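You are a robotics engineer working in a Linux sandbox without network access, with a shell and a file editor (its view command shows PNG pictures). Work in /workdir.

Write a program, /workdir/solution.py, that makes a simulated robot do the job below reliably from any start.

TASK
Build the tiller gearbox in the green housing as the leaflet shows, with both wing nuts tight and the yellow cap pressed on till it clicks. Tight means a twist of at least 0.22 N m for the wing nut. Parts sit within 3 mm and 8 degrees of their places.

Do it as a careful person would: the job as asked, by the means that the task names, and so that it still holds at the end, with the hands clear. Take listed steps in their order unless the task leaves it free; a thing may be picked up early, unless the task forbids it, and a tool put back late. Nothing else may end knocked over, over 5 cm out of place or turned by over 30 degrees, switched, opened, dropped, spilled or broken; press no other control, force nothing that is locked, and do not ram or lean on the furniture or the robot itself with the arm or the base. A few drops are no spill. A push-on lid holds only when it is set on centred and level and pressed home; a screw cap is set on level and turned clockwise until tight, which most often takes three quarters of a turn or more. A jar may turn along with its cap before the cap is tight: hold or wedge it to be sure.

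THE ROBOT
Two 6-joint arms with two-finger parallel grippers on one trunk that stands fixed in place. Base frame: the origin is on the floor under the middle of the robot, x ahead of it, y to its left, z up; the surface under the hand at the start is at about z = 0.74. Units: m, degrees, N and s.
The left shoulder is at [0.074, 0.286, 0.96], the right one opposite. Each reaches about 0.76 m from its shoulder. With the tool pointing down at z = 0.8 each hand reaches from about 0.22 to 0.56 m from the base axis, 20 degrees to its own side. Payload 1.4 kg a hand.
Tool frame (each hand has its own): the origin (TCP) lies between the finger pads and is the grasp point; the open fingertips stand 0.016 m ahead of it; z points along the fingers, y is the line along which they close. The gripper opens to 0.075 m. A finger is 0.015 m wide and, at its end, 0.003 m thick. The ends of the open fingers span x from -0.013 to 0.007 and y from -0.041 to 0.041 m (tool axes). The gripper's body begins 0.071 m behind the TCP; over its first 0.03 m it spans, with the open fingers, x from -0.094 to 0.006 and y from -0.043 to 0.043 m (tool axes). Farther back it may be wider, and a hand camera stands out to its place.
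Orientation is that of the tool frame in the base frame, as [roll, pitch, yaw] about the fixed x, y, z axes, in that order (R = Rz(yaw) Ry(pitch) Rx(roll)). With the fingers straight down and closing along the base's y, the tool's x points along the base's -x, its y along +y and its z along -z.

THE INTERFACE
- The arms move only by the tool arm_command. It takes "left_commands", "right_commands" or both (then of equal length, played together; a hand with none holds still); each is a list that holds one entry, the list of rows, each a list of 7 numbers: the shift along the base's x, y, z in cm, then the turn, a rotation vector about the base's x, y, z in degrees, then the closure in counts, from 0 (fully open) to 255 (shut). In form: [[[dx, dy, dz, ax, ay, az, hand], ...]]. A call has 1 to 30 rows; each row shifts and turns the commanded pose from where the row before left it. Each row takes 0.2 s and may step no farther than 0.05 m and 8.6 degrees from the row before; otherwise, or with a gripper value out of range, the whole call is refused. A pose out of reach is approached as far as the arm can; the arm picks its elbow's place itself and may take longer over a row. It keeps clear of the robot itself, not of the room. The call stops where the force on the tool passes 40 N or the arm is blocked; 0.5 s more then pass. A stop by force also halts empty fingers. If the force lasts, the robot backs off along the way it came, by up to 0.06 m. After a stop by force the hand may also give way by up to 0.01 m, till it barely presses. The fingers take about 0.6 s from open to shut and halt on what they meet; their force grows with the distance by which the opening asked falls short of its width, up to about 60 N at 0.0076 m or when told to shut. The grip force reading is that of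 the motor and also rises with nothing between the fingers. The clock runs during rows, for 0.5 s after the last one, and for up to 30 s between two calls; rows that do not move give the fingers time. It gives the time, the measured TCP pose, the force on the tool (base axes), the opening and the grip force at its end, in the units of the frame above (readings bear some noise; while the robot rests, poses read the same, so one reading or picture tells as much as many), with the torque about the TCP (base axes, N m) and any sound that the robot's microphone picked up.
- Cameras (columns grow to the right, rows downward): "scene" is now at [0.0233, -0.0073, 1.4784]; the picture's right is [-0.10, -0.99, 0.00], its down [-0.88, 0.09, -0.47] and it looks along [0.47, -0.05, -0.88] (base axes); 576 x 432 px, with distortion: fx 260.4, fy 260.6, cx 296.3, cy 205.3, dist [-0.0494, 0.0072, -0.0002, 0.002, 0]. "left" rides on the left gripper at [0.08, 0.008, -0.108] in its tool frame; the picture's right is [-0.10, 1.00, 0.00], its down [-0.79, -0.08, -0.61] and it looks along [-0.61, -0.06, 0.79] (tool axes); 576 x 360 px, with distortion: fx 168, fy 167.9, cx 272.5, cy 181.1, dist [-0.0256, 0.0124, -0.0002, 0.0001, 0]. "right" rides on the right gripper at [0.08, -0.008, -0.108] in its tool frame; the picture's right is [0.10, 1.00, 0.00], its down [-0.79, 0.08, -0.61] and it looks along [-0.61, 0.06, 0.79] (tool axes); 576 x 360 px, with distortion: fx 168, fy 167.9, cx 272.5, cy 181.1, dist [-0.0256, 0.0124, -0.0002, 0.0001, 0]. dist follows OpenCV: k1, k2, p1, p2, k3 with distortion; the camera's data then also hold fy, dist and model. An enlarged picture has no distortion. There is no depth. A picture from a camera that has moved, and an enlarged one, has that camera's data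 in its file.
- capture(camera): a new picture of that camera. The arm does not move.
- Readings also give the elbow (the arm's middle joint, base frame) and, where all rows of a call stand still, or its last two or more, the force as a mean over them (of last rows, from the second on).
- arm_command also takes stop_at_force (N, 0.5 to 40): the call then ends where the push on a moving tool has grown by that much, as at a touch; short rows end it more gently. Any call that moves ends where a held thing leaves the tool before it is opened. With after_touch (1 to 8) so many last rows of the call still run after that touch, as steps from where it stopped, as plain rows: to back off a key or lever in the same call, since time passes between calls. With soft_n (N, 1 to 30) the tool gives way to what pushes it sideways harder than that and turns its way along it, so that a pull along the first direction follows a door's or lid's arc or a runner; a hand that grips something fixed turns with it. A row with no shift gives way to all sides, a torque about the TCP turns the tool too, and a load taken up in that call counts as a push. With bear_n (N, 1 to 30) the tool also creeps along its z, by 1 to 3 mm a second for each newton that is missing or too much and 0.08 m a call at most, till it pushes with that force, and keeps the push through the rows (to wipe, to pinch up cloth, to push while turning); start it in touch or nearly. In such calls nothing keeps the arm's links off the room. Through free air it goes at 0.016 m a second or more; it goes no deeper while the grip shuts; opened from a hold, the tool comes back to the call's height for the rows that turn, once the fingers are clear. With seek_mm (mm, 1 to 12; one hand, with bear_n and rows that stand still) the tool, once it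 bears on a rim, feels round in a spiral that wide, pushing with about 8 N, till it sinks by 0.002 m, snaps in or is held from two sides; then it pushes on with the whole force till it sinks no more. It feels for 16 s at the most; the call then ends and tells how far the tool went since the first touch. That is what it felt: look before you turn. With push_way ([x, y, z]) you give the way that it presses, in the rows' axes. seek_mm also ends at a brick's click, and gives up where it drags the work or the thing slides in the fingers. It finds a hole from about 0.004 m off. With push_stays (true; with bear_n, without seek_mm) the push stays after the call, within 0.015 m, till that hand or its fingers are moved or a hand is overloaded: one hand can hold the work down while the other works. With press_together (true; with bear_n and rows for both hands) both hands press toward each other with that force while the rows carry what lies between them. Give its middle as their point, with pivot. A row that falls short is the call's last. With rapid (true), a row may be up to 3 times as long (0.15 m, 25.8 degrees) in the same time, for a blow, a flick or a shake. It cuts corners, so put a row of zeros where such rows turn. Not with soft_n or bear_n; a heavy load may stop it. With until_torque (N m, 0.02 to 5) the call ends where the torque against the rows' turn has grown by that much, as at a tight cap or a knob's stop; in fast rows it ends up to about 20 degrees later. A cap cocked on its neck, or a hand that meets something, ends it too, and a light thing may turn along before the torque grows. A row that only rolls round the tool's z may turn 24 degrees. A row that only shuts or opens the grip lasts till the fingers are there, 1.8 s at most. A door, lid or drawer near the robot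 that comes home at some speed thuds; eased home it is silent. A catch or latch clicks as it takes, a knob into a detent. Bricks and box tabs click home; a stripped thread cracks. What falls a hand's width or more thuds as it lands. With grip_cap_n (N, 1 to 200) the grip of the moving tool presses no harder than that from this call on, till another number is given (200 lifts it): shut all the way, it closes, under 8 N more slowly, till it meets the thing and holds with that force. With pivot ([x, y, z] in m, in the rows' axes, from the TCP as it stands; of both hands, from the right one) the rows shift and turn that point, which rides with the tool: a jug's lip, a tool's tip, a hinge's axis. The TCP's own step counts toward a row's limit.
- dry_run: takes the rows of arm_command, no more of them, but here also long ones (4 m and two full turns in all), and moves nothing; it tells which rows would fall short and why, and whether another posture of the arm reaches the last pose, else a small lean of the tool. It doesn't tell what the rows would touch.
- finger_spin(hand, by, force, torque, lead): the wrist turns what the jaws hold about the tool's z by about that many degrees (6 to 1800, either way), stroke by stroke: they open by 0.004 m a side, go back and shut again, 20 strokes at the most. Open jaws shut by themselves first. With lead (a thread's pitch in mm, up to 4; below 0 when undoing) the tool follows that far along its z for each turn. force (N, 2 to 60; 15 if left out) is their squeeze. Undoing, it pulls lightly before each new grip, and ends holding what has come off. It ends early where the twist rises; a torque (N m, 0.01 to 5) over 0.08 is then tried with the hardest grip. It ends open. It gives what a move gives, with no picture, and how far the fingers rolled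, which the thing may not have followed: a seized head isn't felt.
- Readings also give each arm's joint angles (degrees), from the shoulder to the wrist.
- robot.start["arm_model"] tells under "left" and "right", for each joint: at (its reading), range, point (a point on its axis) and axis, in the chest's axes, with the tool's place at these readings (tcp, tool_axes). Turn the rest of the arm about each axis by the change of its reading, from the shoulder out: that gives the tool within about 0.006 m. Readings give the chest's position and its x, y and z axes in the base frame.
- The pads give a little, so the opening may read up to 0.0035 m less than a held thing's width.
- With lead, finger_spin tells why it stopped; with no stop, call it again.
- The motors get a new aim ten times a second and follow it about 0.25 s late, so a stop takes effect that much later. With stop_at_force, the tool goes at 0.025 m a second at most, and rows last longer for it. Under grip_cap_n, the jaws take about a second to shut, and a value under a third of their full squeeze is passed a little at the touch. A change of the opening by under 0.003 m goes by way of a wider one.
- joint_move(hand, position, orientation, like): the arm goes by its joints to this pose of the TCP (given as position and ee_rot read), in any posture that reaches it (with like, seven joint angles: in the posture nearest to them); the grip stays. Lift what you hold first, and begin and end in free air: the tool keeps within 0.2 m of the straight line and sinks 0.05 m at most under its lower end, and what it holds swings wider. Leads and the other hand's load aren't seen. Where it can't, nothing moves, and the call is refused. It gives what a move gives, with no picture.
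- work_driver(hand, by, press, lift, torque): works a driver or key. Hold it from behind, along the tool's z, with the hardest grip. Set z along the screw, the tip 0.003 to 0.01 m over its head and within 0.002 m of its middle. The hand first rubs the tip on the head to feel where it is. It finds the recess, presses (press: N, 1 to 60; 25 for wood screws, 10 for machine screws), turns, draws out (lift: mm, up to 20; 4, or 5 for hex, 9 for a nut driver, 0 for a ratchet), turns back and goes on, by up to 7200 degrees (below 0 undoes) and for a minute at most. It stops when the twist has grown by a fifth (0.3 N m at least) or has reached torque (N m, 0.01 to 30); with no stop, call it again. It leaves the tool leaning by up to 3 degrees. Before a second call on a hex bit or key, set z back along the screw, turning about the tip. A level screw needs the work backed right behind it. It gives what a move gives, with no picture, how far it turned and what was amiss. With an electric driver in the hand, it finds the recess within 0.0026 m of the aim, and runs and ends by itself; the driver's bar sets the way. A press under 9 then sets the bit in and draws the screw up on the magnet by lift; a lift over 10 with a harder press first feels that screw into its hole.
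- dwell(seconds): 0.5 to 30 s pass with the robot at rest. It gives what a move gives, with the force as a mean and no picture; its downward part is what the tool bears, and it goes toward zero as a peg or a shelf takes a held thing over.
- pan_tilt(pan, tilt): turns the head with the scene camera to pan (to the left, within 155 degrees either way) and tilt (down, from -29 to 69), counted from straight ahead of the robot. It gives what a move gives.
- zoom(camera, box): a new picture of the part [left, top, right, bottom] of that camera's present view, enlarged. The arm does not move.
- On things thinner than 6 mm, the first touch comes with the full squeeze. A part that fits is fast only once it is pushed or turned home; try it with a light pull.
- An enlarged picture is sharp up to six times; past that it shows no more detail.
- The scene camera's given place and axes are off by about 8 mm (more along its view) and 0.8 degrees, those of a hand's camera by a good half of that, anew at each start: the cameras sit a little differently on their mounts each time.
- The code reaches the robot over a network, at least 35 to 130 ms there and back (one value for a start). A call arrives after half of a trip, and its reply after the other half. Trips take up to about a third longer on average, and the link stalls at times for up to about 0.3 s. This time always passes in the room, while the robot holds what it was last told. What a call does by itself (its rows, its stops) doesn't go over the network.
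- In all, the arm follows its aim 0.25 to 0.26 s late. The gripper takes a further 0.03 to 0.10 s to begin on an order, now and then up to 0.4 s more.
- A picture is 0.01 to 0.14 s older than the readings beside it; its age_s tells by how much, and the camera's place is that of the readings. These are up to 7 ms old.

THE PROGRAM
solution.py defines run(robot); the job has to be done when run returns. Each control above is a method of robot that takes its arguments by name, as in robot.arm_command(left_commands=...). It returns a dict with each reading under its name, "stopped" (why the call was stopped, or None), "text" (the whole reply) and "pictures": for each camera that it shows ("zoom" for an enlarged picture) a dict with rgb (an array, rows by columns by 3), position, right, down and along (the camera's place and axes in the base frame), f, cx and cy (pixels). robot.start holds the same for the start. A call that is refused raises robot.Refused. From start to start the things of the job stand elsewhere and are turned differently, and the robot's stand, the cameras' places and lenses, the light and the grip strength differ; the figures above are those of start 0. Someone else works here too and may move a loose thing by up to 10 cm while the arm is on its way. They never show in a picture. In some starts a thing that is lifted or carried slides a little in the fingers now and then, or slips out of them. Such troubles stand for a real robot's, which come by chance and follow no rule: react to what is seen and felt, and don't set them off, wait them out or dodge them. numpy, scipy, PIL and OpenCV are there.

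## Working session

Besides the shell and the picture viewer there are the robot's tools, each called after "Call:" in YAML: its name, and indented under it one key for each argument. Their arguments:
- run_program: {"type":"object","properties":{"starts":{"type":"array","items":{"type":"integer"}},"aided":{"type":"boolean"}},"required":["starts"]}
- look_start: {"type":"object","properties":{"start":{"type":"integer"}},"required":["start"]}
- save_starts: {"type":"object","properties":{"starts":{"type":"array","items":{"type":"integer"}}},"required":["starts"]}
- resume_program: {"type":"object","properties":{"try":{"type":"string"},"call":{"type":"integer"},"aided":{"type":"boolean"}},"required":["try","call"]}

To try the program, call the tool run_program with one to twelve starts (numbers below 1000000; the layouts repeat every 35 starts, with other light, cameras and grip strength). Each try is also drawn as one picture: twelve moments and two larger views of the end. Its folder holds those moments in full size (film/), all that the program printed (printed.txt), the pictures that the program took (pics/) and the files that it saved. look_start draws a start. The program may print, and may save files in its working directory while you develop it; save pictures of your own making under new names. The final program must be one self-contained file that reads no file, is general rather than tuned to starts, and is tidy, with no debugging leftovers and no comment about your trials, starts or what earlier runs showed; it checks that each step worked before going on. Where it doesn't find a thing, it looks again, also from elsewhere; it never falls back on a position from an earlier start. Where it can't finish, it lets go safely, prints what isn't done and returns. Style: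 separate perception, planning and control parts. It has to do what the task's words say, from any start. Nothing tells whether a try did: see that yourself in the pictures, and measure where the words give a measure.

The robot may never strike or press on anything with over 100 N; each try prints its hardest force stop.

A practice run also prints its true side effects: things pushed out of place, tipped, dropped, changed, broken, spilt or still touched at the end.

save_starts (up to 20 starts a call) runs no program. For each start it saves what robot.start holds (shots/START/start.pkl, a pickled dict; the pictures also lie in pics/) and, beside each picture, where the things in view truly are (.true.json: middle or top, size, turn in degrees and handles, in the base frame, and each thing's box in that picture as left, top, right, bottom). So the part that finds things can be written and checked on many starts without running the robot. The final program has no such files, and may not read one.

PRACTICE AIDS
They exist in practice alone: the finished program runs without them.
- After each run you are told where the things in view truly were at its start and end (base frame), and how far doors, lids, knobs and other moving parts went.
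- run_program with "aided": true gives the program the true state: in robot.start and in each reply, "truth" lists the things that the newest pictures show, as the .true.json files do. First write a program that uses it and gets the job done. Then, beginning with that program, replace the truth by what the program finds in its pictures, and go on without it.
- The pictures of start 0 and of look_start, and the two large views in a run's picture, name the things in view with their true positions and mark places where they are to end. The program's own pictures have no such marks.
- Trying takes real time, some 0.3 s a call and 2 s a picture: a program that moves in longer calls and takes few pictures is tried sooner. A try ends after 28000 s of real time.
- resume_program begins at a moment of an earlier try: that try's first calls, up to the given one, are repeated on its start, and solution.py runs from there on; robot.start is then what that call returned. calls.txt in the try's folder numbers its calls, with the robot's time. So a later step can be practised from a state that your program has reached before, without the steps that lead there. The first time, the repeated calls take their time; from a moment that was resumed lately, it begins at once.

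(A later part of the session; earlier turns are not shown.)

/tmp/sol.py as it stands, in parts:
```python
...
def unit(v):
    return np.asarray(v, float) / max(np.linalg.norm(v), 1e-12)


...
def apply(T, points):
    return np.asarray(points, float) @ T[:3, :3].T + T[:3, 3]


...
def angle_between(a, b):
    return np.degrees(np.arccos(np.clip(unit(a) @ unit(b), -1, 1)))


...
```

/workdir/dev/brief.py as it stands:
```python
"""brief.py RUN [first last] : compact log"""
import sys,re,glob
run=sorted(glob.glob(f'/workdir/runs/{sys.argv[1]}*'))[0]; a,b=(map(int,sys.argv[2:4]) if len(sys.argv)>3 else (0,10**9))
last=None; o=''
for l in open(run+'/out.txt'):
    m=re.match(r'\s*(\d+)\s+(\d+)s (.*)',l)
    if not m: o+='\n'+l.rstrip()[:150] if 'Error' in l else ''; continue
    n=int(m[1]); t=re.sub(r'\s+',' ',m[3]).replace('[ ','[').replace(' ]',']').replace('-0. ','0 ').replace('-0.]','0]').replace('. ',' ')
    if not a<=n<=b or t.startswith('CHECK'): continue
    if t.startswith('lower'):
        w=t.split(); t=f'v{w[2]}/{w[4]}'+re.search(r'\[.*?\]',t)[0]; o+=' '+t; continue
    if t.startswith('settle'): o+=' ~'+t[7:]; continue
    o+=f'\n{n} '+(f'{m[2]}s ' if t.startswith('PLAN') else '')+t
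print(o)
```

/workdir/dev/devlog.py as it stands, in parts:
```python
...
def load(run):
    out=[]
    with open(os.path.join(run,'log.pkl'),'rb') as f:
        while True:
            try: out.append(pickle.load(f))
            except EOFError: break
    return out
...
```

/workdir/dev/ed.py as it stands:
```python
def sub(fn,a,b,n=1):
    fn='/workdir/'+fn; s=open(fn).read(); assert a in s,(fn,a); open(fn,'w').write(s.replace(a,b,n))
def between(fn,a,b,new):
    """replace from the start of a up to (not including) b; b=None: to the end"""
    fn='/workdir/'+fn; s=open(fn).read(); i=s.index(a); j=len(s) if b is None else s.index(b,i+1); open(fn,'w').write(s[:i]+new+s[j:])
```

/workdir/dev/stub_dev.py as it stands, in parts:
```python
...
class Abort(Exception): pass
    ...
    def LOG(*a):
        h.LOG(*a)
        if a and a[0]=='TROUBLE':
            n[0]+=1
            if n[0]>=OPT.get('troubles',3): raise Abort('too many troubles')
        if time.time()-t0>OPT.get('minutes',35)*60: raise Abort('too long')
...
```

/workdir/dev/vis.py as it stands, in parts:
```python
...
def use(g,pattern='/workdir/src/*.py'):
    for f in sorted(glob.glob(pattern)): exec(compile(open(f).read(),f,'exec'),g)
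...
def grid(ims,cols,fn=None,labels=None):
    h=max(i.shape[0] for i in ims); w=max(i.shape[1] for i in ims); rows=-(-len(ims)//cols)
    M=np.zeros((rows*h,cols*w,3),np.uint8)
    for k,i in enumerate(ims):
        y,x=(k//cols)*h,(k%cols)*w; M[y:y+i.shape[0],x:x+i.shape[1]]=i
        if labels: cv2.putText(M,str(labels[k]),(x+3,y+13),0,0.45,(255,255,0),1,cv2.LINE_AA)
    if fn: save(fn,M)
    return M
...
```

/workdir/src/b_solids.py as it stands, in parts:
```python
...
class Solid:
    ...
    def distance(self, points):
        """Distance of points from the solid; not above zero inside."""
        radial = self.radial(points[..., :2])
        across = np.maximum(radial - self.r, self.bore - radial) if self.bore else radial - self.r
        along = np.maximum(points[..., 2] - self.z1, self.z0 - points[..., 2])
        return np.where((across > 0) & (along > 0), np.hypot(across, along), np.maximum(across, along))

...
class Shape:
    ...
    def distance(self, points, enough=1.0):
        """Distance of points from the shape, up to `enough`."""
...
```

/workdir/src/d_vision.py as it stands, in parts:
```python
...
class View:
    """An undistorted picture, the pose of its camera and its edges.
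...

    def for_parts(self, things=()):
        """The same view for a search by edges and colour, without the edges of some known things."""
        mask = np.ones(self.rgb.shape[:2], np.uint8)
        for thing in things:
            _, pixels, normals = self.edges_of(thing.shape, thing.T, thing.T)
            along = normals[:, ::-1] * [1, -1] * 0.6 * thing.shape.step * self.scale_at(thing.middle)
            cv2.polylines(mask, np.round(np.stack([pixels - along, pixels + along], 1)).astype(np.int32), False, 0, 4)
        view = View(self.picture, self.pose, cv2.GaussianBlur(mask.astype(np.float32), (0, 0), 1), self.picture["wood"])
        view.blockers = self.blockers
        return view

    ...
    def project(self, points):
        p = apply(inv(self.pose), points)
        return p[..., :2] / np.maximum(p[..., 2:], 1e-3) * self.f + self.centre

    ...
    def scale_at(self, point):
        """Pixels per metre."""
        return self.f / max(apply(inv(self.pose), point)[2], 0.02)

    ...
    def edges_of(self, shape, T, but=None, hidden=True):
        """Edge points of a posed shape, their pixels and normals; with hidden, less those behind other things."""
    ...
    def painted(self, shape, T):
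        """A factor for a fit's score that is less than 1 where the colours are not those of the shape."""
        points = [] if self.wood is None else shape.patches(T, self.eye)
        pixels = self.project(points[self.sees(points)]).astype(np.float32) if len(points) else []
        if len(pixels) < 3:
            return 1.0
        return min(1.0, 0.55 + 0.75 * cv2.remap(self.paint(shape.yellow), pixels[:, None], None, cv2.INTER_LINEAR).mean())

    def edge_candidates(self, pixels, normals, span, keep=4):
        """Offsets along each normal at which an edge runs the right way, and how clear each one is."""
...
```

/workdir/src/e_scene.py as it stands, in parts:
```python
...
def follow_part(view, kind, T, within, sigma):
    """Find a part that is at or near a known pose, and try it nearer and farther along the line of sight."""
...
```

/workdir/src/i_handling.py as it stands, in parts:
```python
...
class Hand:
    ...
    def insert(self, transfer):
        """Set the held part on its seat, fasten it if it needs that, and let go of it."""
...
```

```bash
cd /workdir; cat /tmp/a.txt; python3 dev/brief.py 030_start4 | cut -c1-330; python3 dev/brief.py 030_start18 | cut -c1-330
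```

```text
007_start2 3s 76s spots 21 bus72(tilt 180/180) MISSED output gear [0.507, -0.1, 0.775] 60 | doubtful ['out45 [ 0.51 -0.11] t58', 'out43 [ 0.51 -0.11] t58', 'out35 [ 0.51 -0.11] t58', 'out35 [ 0.51 -0.11] t58']
026_start15 5s 89s spots 25 MISSED double gear [0.347, -0.054, 0.769] 36 | doubtful ['dou44 [ 0.35 -0.06] t35', 'dou44 [ 0.35 -0.06] t35', 'dou44 [ 0.35 -0.06] t35', 'dou44 [ 0.35 -0.06] t35', 'dou44 [ 0.35 -0.06] t35', 'dou44 [ 0.35 -0.06] t35']
007_start4 2s 27s spots 11 MISSED dowel [0.317, -0.218, 0.745] 90 cap64(tilt 25/29) MISSED dowel [0.429, -0.047, 0.76] 0 | doubtful ['dow39 [ 0.31 -0.22] t90']
026_start18 2s 38s spots 16 bus65(tilt 180/180) MISSED dowel [0.29, -0.082, 0.745] 90 cap61(tilt 22/19) | doubtful ['dow46 [ 0.29 -0.08] t91', 'dow37 [ 0.28 -0.09] t55']
026_start39 2s 41s spots 19 MISSED bush [0.186, -0.138, 0.751] 0 MISSED dowel [0.317, -0.218, 0.745] 90 cap67(tilt 26/29) MISSED dowel [0.429, -0.047, 0.76] 0 | doubtful ['bus45 [ 0.19 -0.14] t0', 'bus43 [ 0.19 -0.14] t7', 'dow38 [0.25 0.13] t52', 'dow36 [ 0.49 -0.29] t0']
026_start19 3s 62s spots 12 MISSED wing nut [0.173, 0.044, 0.749] 0 | doubtful []

13 housing [0.365 -0.071 0.74] -90.1 leaflet 0.76 [-0.049 0.33 0.13] 3
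30 stock gasket 0.71 [0.247 0.229 0.758] t0; cover 0.71 [0.442 0.148 0.762] t0; wing nut 0.67 [0.241 -0.025 0.75] t0; wing nut 0.68 [0.262 -0.149 0.75] t1; bush 0.62 [0.181 -0.139 0.751] t0; input pinion 0.59 [0.502 -0.078 0.781] t1; bush 0.62 [0.546 -0.497 0.751] t1; double gear 0.71 [0.339 -0.513 0.773] t1; output gear 0.61 [0
32 fix 0.79 1106 [14.3 9.9 1.8 0.2 -3 0.5] [0.21 0.26 0.54 0.38 0.41 0.18]
34 fix 0.83 902 [1.6 1.3 2.6 0.1 -0.1 -0.4] [0.29 0.21 0.47 0.21 0.24 0.17]
36 fix 0.80 827 [1.2 -1.6 -0.6 -0.2 -0.3 0.] [0.13 0.35 0.57 0.29 0.31 0.14]
38 confirm dowel [0.425 -0.049 0.759] t0 0.41 0.47
38 scanned [0.425 -0.049 0.759] ['dowel']
40 confirm dowel [0.316 -0.22 0.745] t90 0.37 0.38
40 scanned [0.316 -0.22 0.745] ['dowel']
43 confirm dowel [0.316 -0.22 0.745] t90 0.44 0.62
43 confirm dowel [0.315 -0.221 0.749] t62 0.39 0.64
43 scanned [0.435 -0.141 0.75] ['dowel']
45 scanned [0.599 -0.23 0.75] ['dowel']
48 scanned [0.361 -0.586 0.75] ['dowel']
51 fix 0.80 1044 [-7 -5.4 -0.9 -1.7 2.7 -0.8] [0.24 0.25 0.58 0.35 0.4 0.18]
53 fix 0.83 851 [4.4 0.8 0.9 0.2 -0.3 0.2] [0.25 0.31 0.51 0.22 0.25 0.16]
55 fix 0.80 840 [2.2 0.5 0 0 -0.1 0.] [0.14 0.32 0.6 0.28 0.31 0.14]
58 scanned [0.189 0.272 0.75] ['dowel']
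60 scanned [0.2 0.05 0.74] ['dowel']
63 scanned [0.2 -0.15 0.74] ['dowel']
65 scanned [0.2 -0.35 0.74] ['dowel']
67 scanned [0.2 -0.55 0.74] ['dowel']
67 212s PLAN far dowel right cost 6.5 dowel [0.425 -0.049 0.759] lean 5 
69 find dowel 0.68 106 [-3 3.3 6.6 0.2 0 0] ~[-1.1 -0.3 -0.1]
71 gripped 8.5 of 10.0
73 held dowel 0.63 109 [-0.2 0.4 1.4 0.6 1.2 0.1]
73  farther 1.4 doubted 0.81
75 held dowel 0.60 105 [-0.5 0 0.9 -0.2 -0.2 0]
75  farther 1.0 doubted 0.84
76 fix 0.80 802 [-0.6 -0.4 0.3 -0.2 0 -0.1] [0.12 0.26 0.23 0.28 0.32 0.11] ~[-1 0.4 -1.7] ~[-0.2 -0.9 -1.1] ~[-0.6 0.3 0.1]
80 held dowel 0.70 89 [0.2 -0.2 -0.4 0.3 -0.3 0.]
80  farther -0.5 doubted 0.86
81 fix 0.80 773 [-1 1.6 0.4 0 -0.1 0.2] [0.13 0.27 0.23 0.28 0.34 0.11] v6.3/6.1[0.9 0.7] v0.2/-0.9[-0.2 -0.3]
85 fix 0.81 574 [0 -1.5 0.5 -0.1 0.2 0] [0.18 0.29 0.37 0.32 0.44 0.15]
86 check 0.43 106 [0.1 0.2 -0.8 1.1 -0.4 0]
86 298s PLAN near dowel right cost 22.4 dowel [0.316 -0.22 0.745] lean 0 [0.26 0.008 0.745]
88 find dowel 0.44 122 [-5.8 1.3 -0.7 -1.6 -0.1 -0.1] ~[-0.7 -0.3 0.4]
90 gripped 8.5 of 10.0
92 held dowel 0.47 104 [1.1 0.4 -2.3 0 -1.4 1.3]
92  farther -2.7 doubted 0.79 ~[-1.2 3.2 -1.6] ~[-0.4 -0.6 -1.3] v4.9/2.3[-0.1 -0.8] v3.7/-4.7[-0.7 -2.3]
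98 388s PLAN near dowel left cost 15.3 dowel [0.266 0.021 0.745] lean 30 
101 find dowel 0.37 136 [-4.3 -7.9 -4.6 -2.2 1 0.7]
103 find dowel 0.39 136 [0.9 -0.2 -5.6 0.8 -0.4 0.3] ~[-1.2 1.3 -0.6] ~[-0.1 0 -0.8]
106 gripped 8.7 of 10.0
108 held dowel 0.59 77 [-0.3 -0.2 -0.9 0.3 -3.3 -0.5]
108  farther -1.3 doubted 0.81
111 held dowel 0.47 80 [0.6 0.3 -0.9 -0.6 0.4 1.]
111  farther -0.9 doubted 0.84
112 fix 0.65 718 [0 0 1.8 0.1 -0.1 0.] [0.26 0.37 0.17 0.13 0.18 0.27] ~[-0.3 -1.8 1.8] ~[-1 1.2 -2.3] ~[0 0.8 -0.6]
116 held dowel 0.52 65 [-1.5 -0.2 2.8 0.6 -1.6 -0.8]
116  farther 2.8 doubted 0.87
117 fix 0.60 623 [-0.5 -0.2 0.1 -0.1 0.1 0.] [0.3 0.45 0.18 0.15 0.19 0.31] v9.4/5.7[0.5 2.4] v3.2/-1.3[-0.1 1.9]
121 fix 0.55 606 [-0.8 4.3 1.1 0.2 0.4 0.1] [0.32 1.16 0.25 0.19 0.24 0.35]
122 check 0.32 81 [-0.2 -0.1 1 0.1 -0.3 0]
124 fix 0.82 746 [-1.4 -3.5 -1.1 -0.7 -0.4 -0.3] [0.17 0.18 0.41 0.39 0.39 0.19]
125 check 0.68 112 [0.7 0.1 1.3 -0.7 -1.5 0]
125 436s PLAN gasket left cost 1.1 gasket [0.247 0.229 0.758] lean 0 
127 find gasket 0.79 411 [-0.3 2.2 -1.8 0.3 -0.3 0.4] ~[0 0.2 0.2]
129 gripped 8.1 of 8.9
131 held gasket 0.80 310 [0.7 -0.1 0 -0.2 0.3 0.]
131  farther -0.4 doubted 0.01
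133 held gasket 0.72 314 [0 0 -0.3 0.5 0.2 -0.1]
133  farther -0.2 doubted 0.41
134 fix 0.77 529 [1.8 0.6 1.4 0.4 -0.6 0.] [0.26 0.37 0.61 0.37 0.41 0.22] ~[0.6 0.2 0.2 0.8 0.2 -0.4]
136 held gasket 0.74 314 [0.1 0 -0.2 0.1 -0.1 0.]
136  farther -0.2 doubted 0.57
137 fix 0.74 517 [0.9 1.1 -0.1 0.3 -0.3 0.1] [0.26 0.39 0.61 0.38 0.43 0.23] v34.5/31.1[0.2 0.7] v32.5/24.1[-1 1.4]
140 grope 3 [-1.2 0.9 -32.] [0.4 0.4 1.4]
141 grope 4.5 [0.2 0.3 -30.9] [-0.2 0.1 0.5]
142 grope 6 [-0.1 1 -31.7] [-1.4 0.9 1.4]
143 grope 7.5 [-1 -0.2 -30.5] [0.7 -0.4 1.1]
143 held up at 32.5 ~[-0.6 0.4 -2.4 0.1 0.4 -1.5] ~[2.1 -0.1 1.7 1.5 -0.1 1.5] ~[-0.9 0.6 -2.2 -0.5 0.6 -1.3] ~[0.2 -1.5 2.6 0.3 -1.5 1.4]
148 held gasket 0.75 305 [0 -0.1 -3.3 -4.6 0.7 0.1]
148  farther -2.4 doubted 0.01
149 fix 0.74 497 [0 -0.4 0.4 0.2 -0.3 0] [0.3 0.39 0.63 0.41 0.45 0.25] v36.2/32.1[-0.9 0.3]
151 grope 3 [-0.6 0.9 -33.2] [-0.6 0.2 1.2] v33.5/26.2[-0.9 2.1]
153 grope 3 [0.4 0.5 -33.2] [-1.5 1.6 1.1]
154 grope 4.5 [0 -1.2 -32.5] [0.3 -0.3 1.2]
155 grope 6 [2.3 -2.7 -23.9] [1.1 0.5 0.] v19.5/16.9[-0.7 1.7] v12.6/9.9[-0.7 1.3] v5.2/2.9[-0.4 1.9] v5.2/-4.1[-0.9 2.3]
161 fix 0.69 440 [0.5 2.1 0.6 0.4 0.7 0.1] [0.26 0.38 0.58 0.43 0.54 0.25]
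161 check 0.70 302 [0.7 -0.4 0 0.1 0.4 0.2]

13 housing [0.416 -0.124 0.74] -90.8 leaflet 0.76 [0.017 0.29 0.13] 3
30 stock gasket 0.74 [0.301 0.177 0.758] t0; cover 0.74 [0.458 0.152 0.762] t0; wing nut 0.69 [0.248 -0.006 0.749] t0; wing nut 0.66 [0.221 -0.334 0.75] t1; bush 0.66 [0.247 -0.153 0.751] t0; output gear 0.61 [0.399 -0.372 0.794] t1; double gear 0.68 [0.557 -0.134 0.773] t1; bush 0.66 [0.443 -0.459 0.76] t0; dowel 0.68 [0.491 -0
32 fix 0.81 1046 [-6.8 6.4 -1.9 1.4 2.5 -0.7] [0.2 0.24 0.56 0.36 0.4 0.18]
34 fix 0.83 943 [0.7 0.1 0.2 -0.1 0.3 0] [0.32 0.18 0.45 0.2 0.22 0.18]
36 fix 0.83 844 [0.9 -3 0 -0.6 -0.3 -0.2] [0.14 0.33 0.56 0.27 0.31 0.14]
38 confirm dowel [0.286 -0.083 0.745] t90 0.36 0.40
38 confirm dowel [0.285 -0.085 0.75] t57 0.34 0.52
38 scanned [0.286 -0.083 0.745] ['dowel']
41 scanned [0.487 -0.055 0.75] []
41 124s PLAN far dowel right cost 1.3 dowel [0.491 -0.577 0.752] lean 10 
44 find dowel 0.42 132 [3.8 -2.3 5.1 -2 -0.9 0.] ~[1.6 -0.3 2.7] ~[-0.7 0.9 -0.4]
47 gripped 8.7 of 10.0
49 held dowel 0.58 72 [-0.3 -0.2 -1.5 1.8 1.5 0.3]
49  farther -0.9 doubted 0.79
51 held dowel 0.67 70 [1.5 -0.1 -2.4 -0.7 -0.2 -0.1]
51  farther -2.9 doubted 0.82
52 fix 0.83 516 [0.3 -0.4 1.6 -0.3 -0.3 0] [0.23 0.2 0.42 0.33 0.34 0.2] ~[0.5 -1.1 -0.3] ~[-1.9 -2.3 -3.4] ~[0.7 0.4 1.2] ~[0.3 1.6 1.9]
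57 held dowel 0.66 71 [1 -0.2 -1.7 -0.2 -0.1 0]
57  farther -2.0 doubted 0.85
58 fix 0.83 484 [1.2 -0.3 0.3 -0.1 -0.3 0] [0.23 0.21 0.41 0.34 0.34 0.21] v7.8/4.4[-0.4 0.9] v7.7/-2.6[-2.8 0.8]
60 sounded -2.0 -> -1.9 ~[-0.1 0.4 -0.2]
62 held dowel 0.66 71 [0.3 -0.1 -0.7 0.2 -0.5 0.]
62  farther -0.8 doubted 0.99
63 fix 0.84 494 [-0.3 0.5 0.5 0 -0.1 0.1] [0.23 0.2 0.41 0.34 0.34 0.21] v9.0/5.8[-0.7 0.3] v3.6/-1.2[-1.5 -0.2]
66 grope 3 [-0.3 0 -0.3] [-1.7 0.2 -0.4]
68 fix 0.86 590 [-0.2 0.6 0.3 0 -0.1 0.1] [0.21 0.21 0.41 0.36 0.39 0.21]
69 check 0.58 96 [0.6 0.6 0.9 -0.2 -1.5 0.1]
69 169s PLAN near dowel right cost 1.6 dowel [0.408 -0.017 0.759] lean 10 
71 find dowel 0.64 47 [-1.5 -1 2 0 -0.4 0] ~[0.7 0.3 0.9]
73 gripped 0.0 of 10.0
74 TROUBLE near dowel the fingers missed the dowel
94 stock gasket 0.74 [0.301 0.177 0.758] t0; cover 0.74 [0.458 0.152 0.762] t0; wing nut 0.68 [0.248 -0.006 0.749] t0; wing nut 0.66 [0.221 -0.334 0.75] t1; bush 0.67 [0.247 -0.153 0.751] t0; output gear 0.55 [0.399 -0.372 0.794] t0; double gear 0.68 [0.557 -0.134 0.773] t1; bush 0.66 [0.443 -0.459 0.76] t0; input pinion 0.61 [0
96 fix 0.73 947 [-5.4 9 -3.4 0.2 2.9 0.4] [0.5 0.32 0.81 0.34 0.43 0.26]
98 fix 0.77 829 [3.5 -0.3 1.9 0.2 -0.1 0.3] [0.3 0.37 0.58 0.25 0.27 0.19]
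100 fix 0.79 805 [2.4 2.9 -1.3 0.7 -0.5 0.] [0.13 0.45 0.61 0.25 0.29 0.14]
102 confirm dowel [0.286 -0.083 0.745] t90 0.36 0.29
102 confirm dowel [0.285 -0.085 0.75] t57 0.35 0.31
102 scanned [0.286 -0.083 0.745] []
102 TROUBLE near dowel no hand can take a dowel to its place
120 stock gasket 0.74 [0.301 0.177 0.758] t0; cover 0.74 [0.458 0.152 0.762] t0; wing nut 0.69 [0.248 -0.006 0.749] t0; wing nut 0.65 [0.221 -0.334 0.75] t1; bush 0.66 [0.247 -0.153 0.751] t0; output gear 0.55 [0.399 -0.372 0.794] t0; double gear 0.68 [0.557 -0.134 0.773] t1; bush 0.66 [0.443 -0.459 0.76] t0; input pinion 0.60 [
123 confirm dowel [0.285 -0.083 0.745] t90 0.39 0.44
123 confirm dowel [0.285 -0.085 0.75] t58 0.35 0.39
123 scanned [0.285 -0.083 0.745] []
123 375s PLAN near dowel right cost 3.5 dowel [0.249 -0.016 0.752] lean 5 
127 find dowel 0.49 85 [-2.9 11.7 -12.6 -0.3 0.9 0]
129 find dowel 0.36 83 [1.1 3.7 -8.4 0 -0.9 0.] ~[1.3 1.5 0.1] ~[-1.5 0.5 -0.5] ~[0.3 -1.3 -0.1] ~[-0.7 0.4 -0.4]
134 gripped 4.4 of 10.0
135 TROUBLE near dowel the fingers missed the dowel
153 stock gasket 0.75 [0.301 0.177 0.758] t0; cover 0.74 [0.458 0.152 0.762] t0; wing nut 0.58 [0.248 -0.004 0.749] t0; wing nut 0.65 [0.221 -0.334 0.75] t1; bush 0.66 [0.247 -0.153 0.751] t0; output gear 0.62 [0.399 -0.372 0.794] t1; double gear 0.68 [0.557 -0.134 0.773] t1; bush 0.66 [0.443 -0.459 0.76] t0; input pinion 0.60 [
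156 confirm dowel [0.286 -0.084 0.748] t71 0.44 0.40
156 confirm dowel [0.285 -0.083 0.745] t90 0.41 0.48
156 scanned [0.286 -0.084 0.748] ['dowel']
158 confirm dowel [0.332 -0.692 0.745] t90 0.41 0.04
158 confirm dowel [0.331 -0.689 0.75] t58 0.35 0.04
158 scanned [0.332 -0.692 0.745] ['dowel']
161 scanned [0.487 -0.055 0.75] ['dowel']
163 scanned [0.485 -0.195 0.75] ['dowel']
166 scanned [0.622 0.063 0.75] ['dowel']
169 scanned [0.613 -0.353 0.75] ['dowel']
172 scanned [0.2 0.25 0.74] ['dowel']
175 confirm dowel [0.252 -0.014 0.752] t1 0.43 0.59
175 confirm dowel [0.252 -0.014 0.752] t1 0.43 0.59
175 scanned [0.2 0.05 0.74] []
175 546s PLAN near dowel right cost 4.0 dowel [0.252 -0.014 0.752] lean 11 
179 find dowel 0.32 136 [-9.2 -3.1 6.4 2.8 -0.4 0.] ~[0.1 1.4 0.9] ~[0.4 0.1 -0.8]
182 gripped 0.2 of 10.0
183 TROUBLE near dowel the fingers missed the dowel
183 Traceback (most recent call last):
```

```bash
cd /workdir; cat dev/vis.py; cat dev/replay.py; cat dev/r3.py; ls runs/030_start18 runs/030_start18/my | head -30
```

```text
import sys,glob,numpy as np,cv2,json
sys.path.insert(0,'/workdir/dev'); sys.path.insert(0,'/workdir/tools')
from devlog import load,pic
np.set_printoptions(precision=3,suppress=True,linewidth=200)
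def source(pattern='/workdir/src/*.py'):
    return ''.join(open(f).read() for f in sorted(glob.glob(pattern)))
def use(g,pattern='/workdir/src/*.py'):
    for f in sorted(glob.glob(pattern)): exec(compile(open(f).read(),f,'exec'),g)
def rectify(p,z,x0,x1,y0,y1,res):
    """top view: rows = -x, cols = -y"""
    X,Y=np.meshgrid(np.arange(x1,x0,-res),np.arange(y1,y0,-res),indexing='ij')
    d=np.dstack([X,Y,np.full_like(X,z)])-p['position']
    w=d@p['along']; u=d@p['right']/w*p['f']+p['cx']; v=d@p['down']/w*p['f']+p['cy']
    return cv2.remap(p['rgb'],u.astype('f'),v.astype('f'),cv2.INTER_CUBIC)
def save(fn,rgb): cv2.imwrite(fn,np.ascontiguousarray(rgb[:,:,::-1]))
def grid(ims,cols,fn=None,labels=None):
    h=max(i.shape[0] for i in ims); w=max(i.shape[1] for i in ims); rows=-(-len(ims)//cols)
    M=np.zeros((rows*h,cols*w,3),np.uint8)
    for k,i in enumerate(ims):
        y,x=(k//cols)*h,(k%cols)*w; M[y:y+i.shape[0],x:x+i.shape[1]]=i
        if labels: cv2.putText(M,str(labels[k]),(x+3,y+13),0,0.45,(255,255,0),1,cv2.LINE_AA)
    if fn: save(fn,M)
    return M
def overlay(view,items,scale=1,crop=None):
    im=cv2.resize(view.rgb,None,fx=scale,fy=scale,interpolation=cv2.INTER_CUBIC) if scale!=1 else view.rgb.copy()
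    cols=[(255,0,255),(0,255,255),(255,0,0),(0,255,0),(0,0,255),(255,255,0)]
    allp=[]
    for k,(shape,T) in enumerate(items):
        _,px,_=view.edges_of(shape,T,T); allp.append(px)
        for u,v in px: cv2.circle(im,(int(((u+.5)*scale-.5)*16),int(((v+.5)*scale-.5)*16)),10,cols[k%6],-1,cv2.LINE_AA,4)
    if crop is not None and len(allp[0]):
        c=((allp[0].min(0)+allp[0].max(0))/2*scale).astype(int); w,h=crop
        x=int(np.clip(c[0]-w//2,0,max(im.shape[1]-w,0))); y=int(np.clip(c[1]-h//2,0,max(im.shape[0]-h,0))); im=im[y:y+h,x:x+w]
    return im
"""Replay of a recorded run through its own source: replay.play(RUN, hook) ; hook(g) may patch the module."""
import sys,os,glob,types,numpy as np,cv2
sys.path.insert(0,'/workdir/dev')
import devlog
class Done(BaseException): pass
class Robot:
    class Refused(Exception): pass
    def __init__(s,run,last=10**9):
        s.run=run; s.log=devlog.load(run); s.n=0; s.last=last; s.start=s.reply(0)
    def reply(s,n):
        r=dict(s.log[n][3]); r['pictures']={c:{**p,'rgb':cv2.imread(os.path.join(s.run,p['file']))[:,:,::-1].copy()} for c,p in r['pictures'].items()}; return r
    def __getattr__(s,name):
        def call(**kw):
            s.n+=1
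            if s.n>=len(s.log) or s.n>s.last: raise Done()
            assert s.log[s.n][1]==name,(s.n,name,s.log[s.n][1]); return s.reply(s.n)
        return call
def play(name,hook=None,last=10**9,src=None,log=False):
    run=sorted(glob.glob(f'/workdir/runs/{name}*'))[0]
    gen=types.ModuleType('gen'); sys.modules['gen']=gen; g=gen.__dict__
    text=open(run+'/src.txt').read() if src is None else ''.join(open(f).read() for f in sorted(glob.glob(src+'/*.py')))
    exec(compile(text,'gen','exec'),g)
    robot=Robot(run,last); g['LOG']=(lambda *a: print(robot.n,*a,flush=True)) if log else (lambda *a: None)
    if hook: hook(g,robot)
    try: g['run'](robot)
    except Done: pass
    return g,robot
"""r3.py RUN : collect close-up fits -> keep/fits_RUN.pkl"""
import sys,pickle; sys.path.insert(0,'/workdir/dev')
import replay,numpy as np
out=[]
def hook(g,robot):
    g['SEATS'][:]=g['SEATS']
    names={id(o):n for n,o in g.items() if isinstance(o,g['Shape'])}; names.update({id(o.shape):n+'.shape' for n,o in g.items() if isinstance(o,g['Kind'])})
    kinds={id(o):n for n,o in g.items() if isinstance(o,g['Kind'])}
    orig=g['follow_part']
    def follow(view,kind,T,within,sigma):
        f=orig(view,kind,T,within,sigma)
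        out.append(dict(n=robot.n,who=sys._getframe(1).f_code.co_name,picture=view.picture,pose=view.pose.copy(),wood=view.wood,kind=kinds[id(kind)],guess=T.copy(),T=f.T.copy(),score=f.score,within=within,sigma=sigma,
            blockers=[(names.get(id(s)) or 'Gripper(%f)'%(s.inner*0.002),t.copy()) for s,t in view.blockers]))
        return f
    g['follow_part']=follow
replay.play(sys.argv[1],hook)
pickle.dump(out,open(f'/workdir/keep/fits_{sys.argv[1]}.pkl','wb')); print(len(out))
runs/030_start18:
calls.txt
dbg
film
film.png
log.pkl
my
out.txt
pics
printed.txt
solution.py
src.txt

runs/030_start18/my:
0000_left.png
0000_right.png
0000_scene.png
0003_left.png
0006_right.png
0008_scene.png
0009_scene.png
0010_scene.png
0011_scene.png
0012_scene.png
0013_scene.png
0014_scene.png
0015_scene.png
0016_scene.png
0017_scene.png
0018_scene.png
```

```bash
cd /workdir; sed -i "s/    g\['SEATS'\]\[:\]=g\['SEATS'\]/    g['SEATS'][:]=[s for k,s in enumerate(g['SEATS']) if k not in (eval(sys.argv[2]) if len(sys.argv)>2 else [])]/" dev/r3.py
time ( (python3 dev/r3.py 030_start4 "[0,1,2,3,4,5,9,10,11,12]"; python3 dev/r3.py 029 "[10,11]" ) & python3 dev/r3.py 030_start18 "[0,1,2,3,4,5,9,10,11,12]"; wait ) 2>&1 | tail
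```

```text
At the near dowel: the fingers missed the dowel.
At the near dowel: no hand can take a dowel to its place.
At the near dowel: the fingers missed the dowel.
At the near dowel: the fingers missed the dowel.
21
At the near dowel: no hand can take the dowel to its place.
At the near dowel: no hand can take the dowel to its place.
At the near dowel: no hand can take the dowel to its place.
At the near dowel: no hand can take the dowel to its place.
42
real	8m18.292s
user	12m58.690s
sys	0m4.008s
```

```bash
cd /workdir; ls -la keep/fits*; cat > dev/r5.py <<'E'
import sys,pickle,time; sys.path.insert(0,'/workdir/dev')
import vis; from vis import *; vis.use(globals()); LOG=lambda *a:None
def views(names,kind='DOWEL'):
    for name in names:
        for d in pickle.load(open(f'/workdir/keep/fits_{name}.pkl','rb')):
            if d['kind']==kind:
                view=View(d['picture'],d['pose'],None,d['wood']); view.blockers=[(eval(s),T) for s,T in d['blockers']]
                yield name,d,view
if __name__=='__main__':
    ims=[];labels=[]
    for name,d,view in views(['030_start4','030_start18','029']):
        tilt=angle_between(d['T'][:3,2],UP)
        if d['who']=='inspect' or d['score']<0.25 or d['who']=='confirm' and name=='029': continue
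        c=view.project(apply(d['T'],DOWEL.shape.middle)); s=view.scale_at(d['T'][:3,3])*MM; k=5/s
        M=np.array([[k,0,100-k*c[0]],[0,k,100-k*c[1]]])
        ims.append(cv2.warpAffine(view.rgb,M,(200,200),flags=cv2.INTER_CUBIC)); labels.append(f"{name[-2:]}:{d['n']} {d['who'][0]} t{tilt:.0f} {d['score']:.2f} s{s:.1f}")
    grid(ims,7,'/workdir/view/a.png',labels); print(len(ims))
E
rm -f view/*; python3 dev/r5.py
```

```text
-rw-r--r-- 1 agent agent 77052995 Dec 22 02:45 keep/fits_027.pkl
-rw-r--r-- 1 agent agent 24232772 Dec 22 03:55 keep/fits_029.pkl
-rw-r--r-- 1 agent agent  9350596 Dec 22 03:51 keep/fits_030_start18.pkl
-rw-r--r-- 1 agent agent 11803073 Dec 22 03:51 keep/fits_030_start4.pkl
26
```

View /workdir/view/a.png

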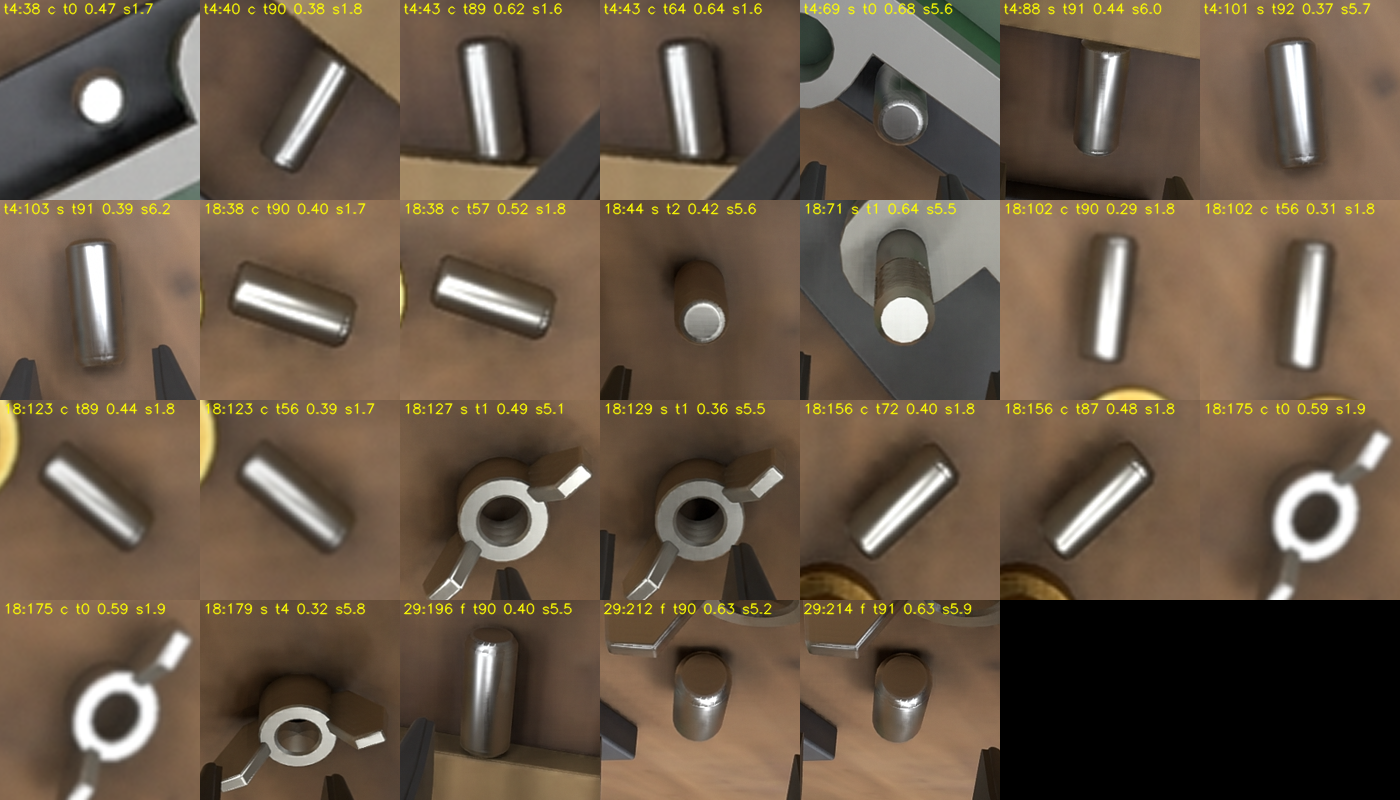

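```bash
cd /workdir; sed -n 140,208p src/b_solids.py; cat > dev/r6.py <<'E'
from r5 import *
ims=[];labels=[]
for name,d,view in views(['030_start4','030_start18','029']):
    if (name[-2:],d['n']) not in [('t4',40),('t4',88),('t4',101),('18',38),('18',102),('18',156),('29',196),('18',44),('t4',38)]: continue
    c=view.project(apply(d['T'],DOWEL.shape.middle)); s=view.scale_at(d['T'][:3,3])*MM; k=9/s
    M=np.array([[k,0,160-k*c[0]],[0,k,160-k*c[1]]]); im=cv2.warpAffine(view.rgb,M,(320,320),flags=cv2.INTER_CUBIC)
    _,px,n=view.edges_of(DOWEL.shape,d['T']); place,clear=view.edge_candidates(px,n,2); found=np.max(clear*np.exp(-(place/1.3)**2),axis=1)
    for p,f in zip(px,found):
        q=M@np.r_[p,1]; cv2.circle(im,(int(q[0]),int(q[1])),1,(255,0,0) if f<0.2 else (255,255,0) if f<0.5 else (0,255,0),-1)
    ims.append(im); labels.append(f"{name[-2:]}:{d['n']} t{angle_between(d['T'][:3,2],UP):.0f} {d['score']:.2f} paint {view.painted(DOWEL.shape,d['T']):.2f}")
grid(ims,4,'/workdir/view/a.png',labels)
E
rm -f view/*; python3 dev/r6.py
```

```text
            offsets = self.balls[:, :3] - middle
            aside = np.linalg.norm(offsets - np.clip(offsets @ sight / (sight @ sight), 0, 1)[:, None] * sight, axis=1)
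            for k in np.flatnonzero(aside < spread + self.balls[:, 3]):
                hidden[~hidden] = self.solids[k].hides(points[~hidden], eye, skin)
        return hidden

    def edges(self, eye):
        """Points and tangents of the edges seen from an eye, all in the shape's own frame."""
        facing = (np.einsum("nij,nj->ni", self.faces, eye - self.points) > 0).sum(1)
        shown = (facing == 1) | ((facing == 2) & ~self.outline_only)
        sides = np.vstack([np.zeros((0, 3))] + [s.outline(eye, self.step) for s in self.solids if "s" in s.edges])
        points = np.vstack([self.points[shown], sides])
        tangents = np.vstack([self.tangents[shown], np.tile(UP, (len(sides), 1))])
        seen = ~self.hides(points, eye)
        return points[seen], tangents[seen]

    def skin(self, step=4 * MM):
        """Points spread over the outer surface."""
        return np.vstack([s.rim(s.r, z, step)[0] for s in self.solids
                          for z in np.linspace(s.z0, s.z1, 2 + int((s.z1 - s.z0) / step))])

    def surface(self):
        """Points in the midst of the faces and the sides, and their normals."""
        step, rows = 2.5 * self.step, []
        for s in self.solids:
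            for z in midpoints(s.z0, s.z1, 1.5 * step):
                p, t = s.rim(s.r, z, step)
                rows.append(np.c_[p, np.cross(t, UP)])
            for radius in midpoints(s.bore, s.r, step):
                for z, normal in ((s.z0, -UP), (s.z1, UP)):
                    p = s.rim(radius, z, 1.5 * step)[0]
                    rows.append(np.c_[p, np.tile(normal, (len(p), 1))])
        points, normals = np.hsplit(np.vstack(rows), 2)
        free = self.distance(points + 0.3 * MM * normals) > 0
        return points[free], normals[free]

    def patches(self, T, eye):
        """The visible points of the posed shape that show its own colour; steel does so where it mirrors the ceiling."""
        points, normals = self.surface
        eye, up = apply(inv(T), eye), T[2, :3]
        sight = unit(eye - self.middle)
        facing = normals @ sight
        points = points[(facing > 0.3) & (self.yellow | (2 * facing * (normals @ up) - sight @ up > 0.75))]
        return apply(T, points[~self.hides(points, eye)])


def midpoints(first, last, step):
    return np.linspace(first, last, 2 * max(1, round((last - first) / step)) + 1)[1::2]


class Group:
    """Posed shapes that stay together. Only those in `drawn` give edges; all of them hide what is behind them."""

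    def __init__(self, drawn, others=()):
        self.drawn, self.members = drawn, [*drawn, *others]
        self.middle, self.reach = drawn[0][0].middle, drawn[0][0].reach

    def edges(self, eye):
        found = []
        for shape, T in self.drawn:
            points, tangents = shape.edges(apply(inv(T), eye))
            points, tangents = apply(T, points), tangents @ T[:3, :3].T
            for other, place in self.members:
                if place is not T:
                    seen = ~other.hides(apply(inv(place), points), apply(inv(place), eye))
                    points, tangents = points[seen], tangents[seen]
            found.append((points, tangents))
        return tuple(map(np.vstack, zip(*found)))
```

View /workdir/view/a.png

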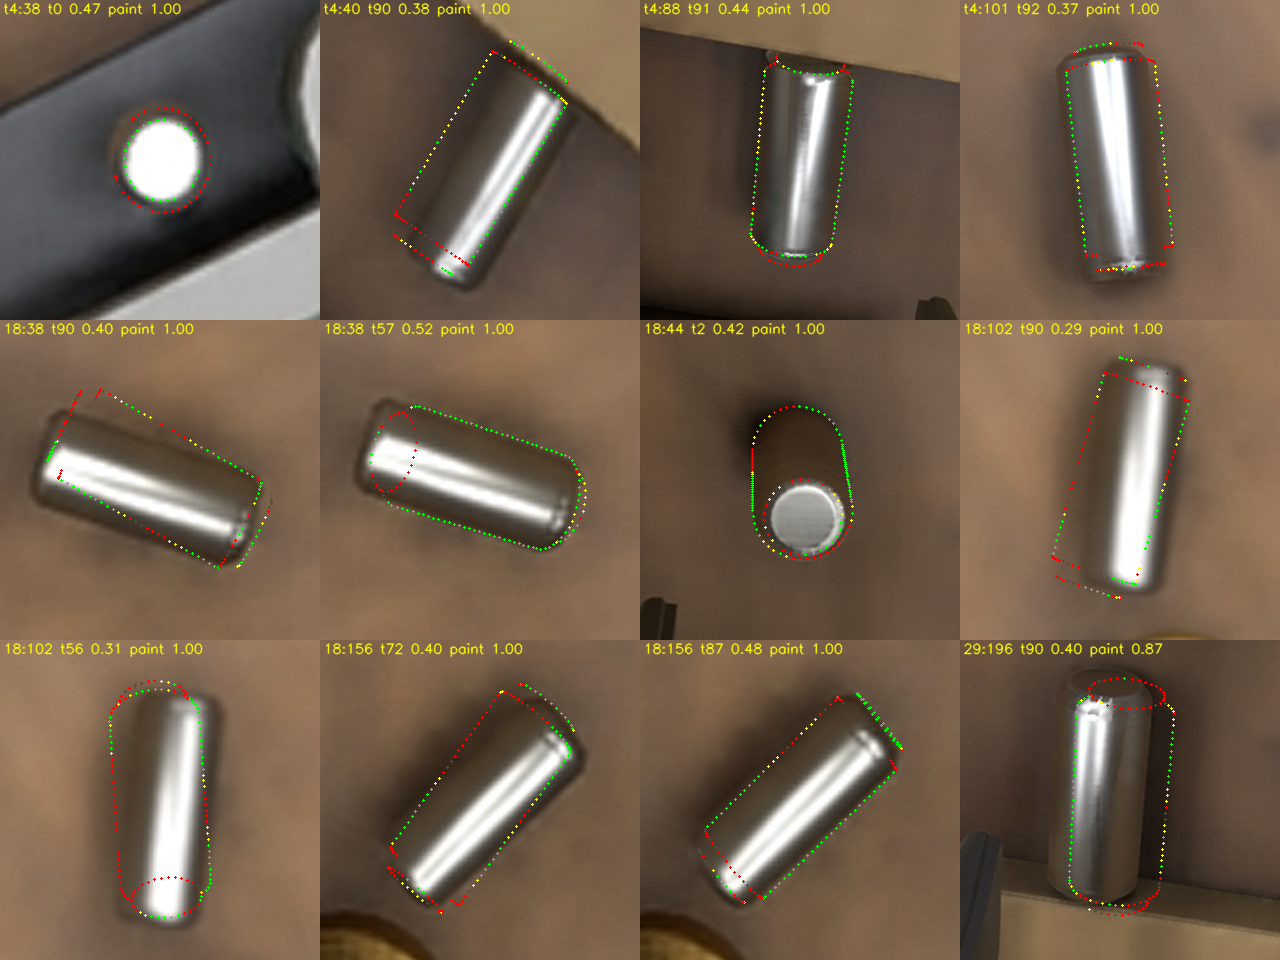

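```bash
cd /workdir; python3 - <<'E'
import sys; sys.path.insert(0,'dev')
from ed import *
sub('src/b_solids.py','''        shown = (facing == 1) | ((facing == 2) & ~self.outline_only)
''','''        shown = np.where(self.outline_only, facing == 1, facing > 0)
        if self.outline_only.any():
            rims = np.flatnonzero(shown & self.outline_only)
            shown[rims] = self.distance(self.points[rims] - 2.5 * MM * unit(eye - self.middle), MM) > -0.1 * MM
''')
sub('src/d_vision.py','''    def for_parts(self''','''    def dulled(self):
        """The same view with highlights taken out and more contrast, for the faint outline of polished steel."""
        if "dulled" not in self._maps:
            brightness = self.smooth.max(2, keepdims=True)
            rgb = self.rgb * np.minimum(1, LEVEL * np.median(brightness) / (brightness + 1))
            self._maps["dulled"] = View(dict(self.picture, rgb=rgb.clip(0, 255)), self.pose, GAIN * self.mask, self.wood)
        dull = self._maps["dulled"]
        dull.pose, dull.blockers = self.pose, self.blockers
        return dull

    def for_parts(self''')
E
cat > dev/r6.py <<'E'
from r5 import *
import r5
ims=[];labels=[]; V=[(n,d,v) for n,d,v in views(['030_start4','030_start18','029']) if d['who']!='inspect' and d['score']>0.25 and not(n=='029' and d['who']=='confirm') and not 40<angle_between(d['guess'][:3,2],UP)<80]
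print([f"{n[-2:]}:{d['n']} {angle_between(d['guess'][:3,2],UP):.0f}" for n,d,v in V])
for level,gain in ((9,1),(1.0,1),(1.0,1.5),(0.8,1.5),(1.2,1.5),(0.9,2)):
    r5.LEVEL,r5.GAIN=level,gain; out=[]
    for name,d,view in V:
        view._maps={}
        f=follow_part(view.dulled(),DOWEL,d['guess'],d['within'],d['sigma']); out.append(f.score)
        if (level,gain)==(1.0,1.5):
            c=view.project(apply(f.T,DOWEL.shape.middle)); s=view.scale_at(f.T[:3,3])*MM; k=6.5/s
            M=np.array([[k,0,115-k*c[0]],[0,k,115-k*c[1]]]); im=cv2.warpAffine(view.dulled().rgb,M,(230,230),flags=cv2.INTER_CUBIC)
            _,px,n=view.edges_of(DOWEL.shape,f.T); place,clear=view.dulled().edge_candidates(px,n,2); found=np.max(clear*np.exp(-(place/1.3)**2),axis=1)
            for p,w in zip(px,found):
                q=M@np.r_[p,1]; cv2.circle(im,(int(q[0]),int(q[1])),1,(255,0,0) if w<0.2 else (255,255,0) if w<0.5 else (0,255,0),-1)
            ims.append(im); labels.append(f"{name[-2:]}:{d['n']} t{angle_between(f.T[:3,2],UP):.0f} {f.score:.2f}")
    print(level,gain,np.round(out,2))
grid(ims,6,'/workdir/view/a.png',labels)
E
rm -f view/*; python3 dev/r6.py
```

```text
['t4:38 0', 't4:40 90', 't4:43 90', 't4:69 0', 't4:88 90', 't4:101 90', 't4:103 92', '18:38 90', '18:44 0', '18:71 1', '18:102 90', '18:123 90', '18:127 0', '18:129 1', '18:156 90', '18:175 1', '18:175 1', '18:179 1', '29:196 90', '29:212 90', '29:214 89']
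9 1 [0.53 0.59 0.69 0.68 0.47 0.36 0.43 0.41 0.42 0.64 0.34 0.4  0.49 0.36 0.54 0.59 0.59 0.32 0.29 0.67 0.65]
1.0 1 [0.52 0.61 0.72 0.56 0.3  0.4  0.43 0.44 0.48 0.64 0.33 0.4  0.36 0.27 0.56 0.63 0.63 0.25 0.33 0.28 0.55]
1.0 1.5 [0.52 0.66 0.75 0.69 0.34 0.47 0.49 0.44 0.56 0.72 0.36 0.48 0.42 0.4  0.6  0.65 0.65 0.28 0.36 0.37 0.64]
0.8 1.5 [0.56 0.65 0.79 0.56 0.47 0.47 0.49 0.37 0.58 0.71 0.4  0.49 0.39 0.34 0.58 0.63 0.63 0.3  0.66 0.42 0.55]
1.2 1.5 [0.54 0.65 0.75 0.69 0.39 0.44 0.49 0.45 0.52 0.75 0.37 0.47 0.44 0.43 0.59 0.63 0.63 0.33 0.59 0.53 0.69]
0.9 2 [0.56 0.69 0.77 0.75 0.5  0.52 0.52 0.45 0.6  0.75 0.42 0.51 0.42 0.32 0.62 0.65 0.65 0.31 0.64 0.43 0.65]
```

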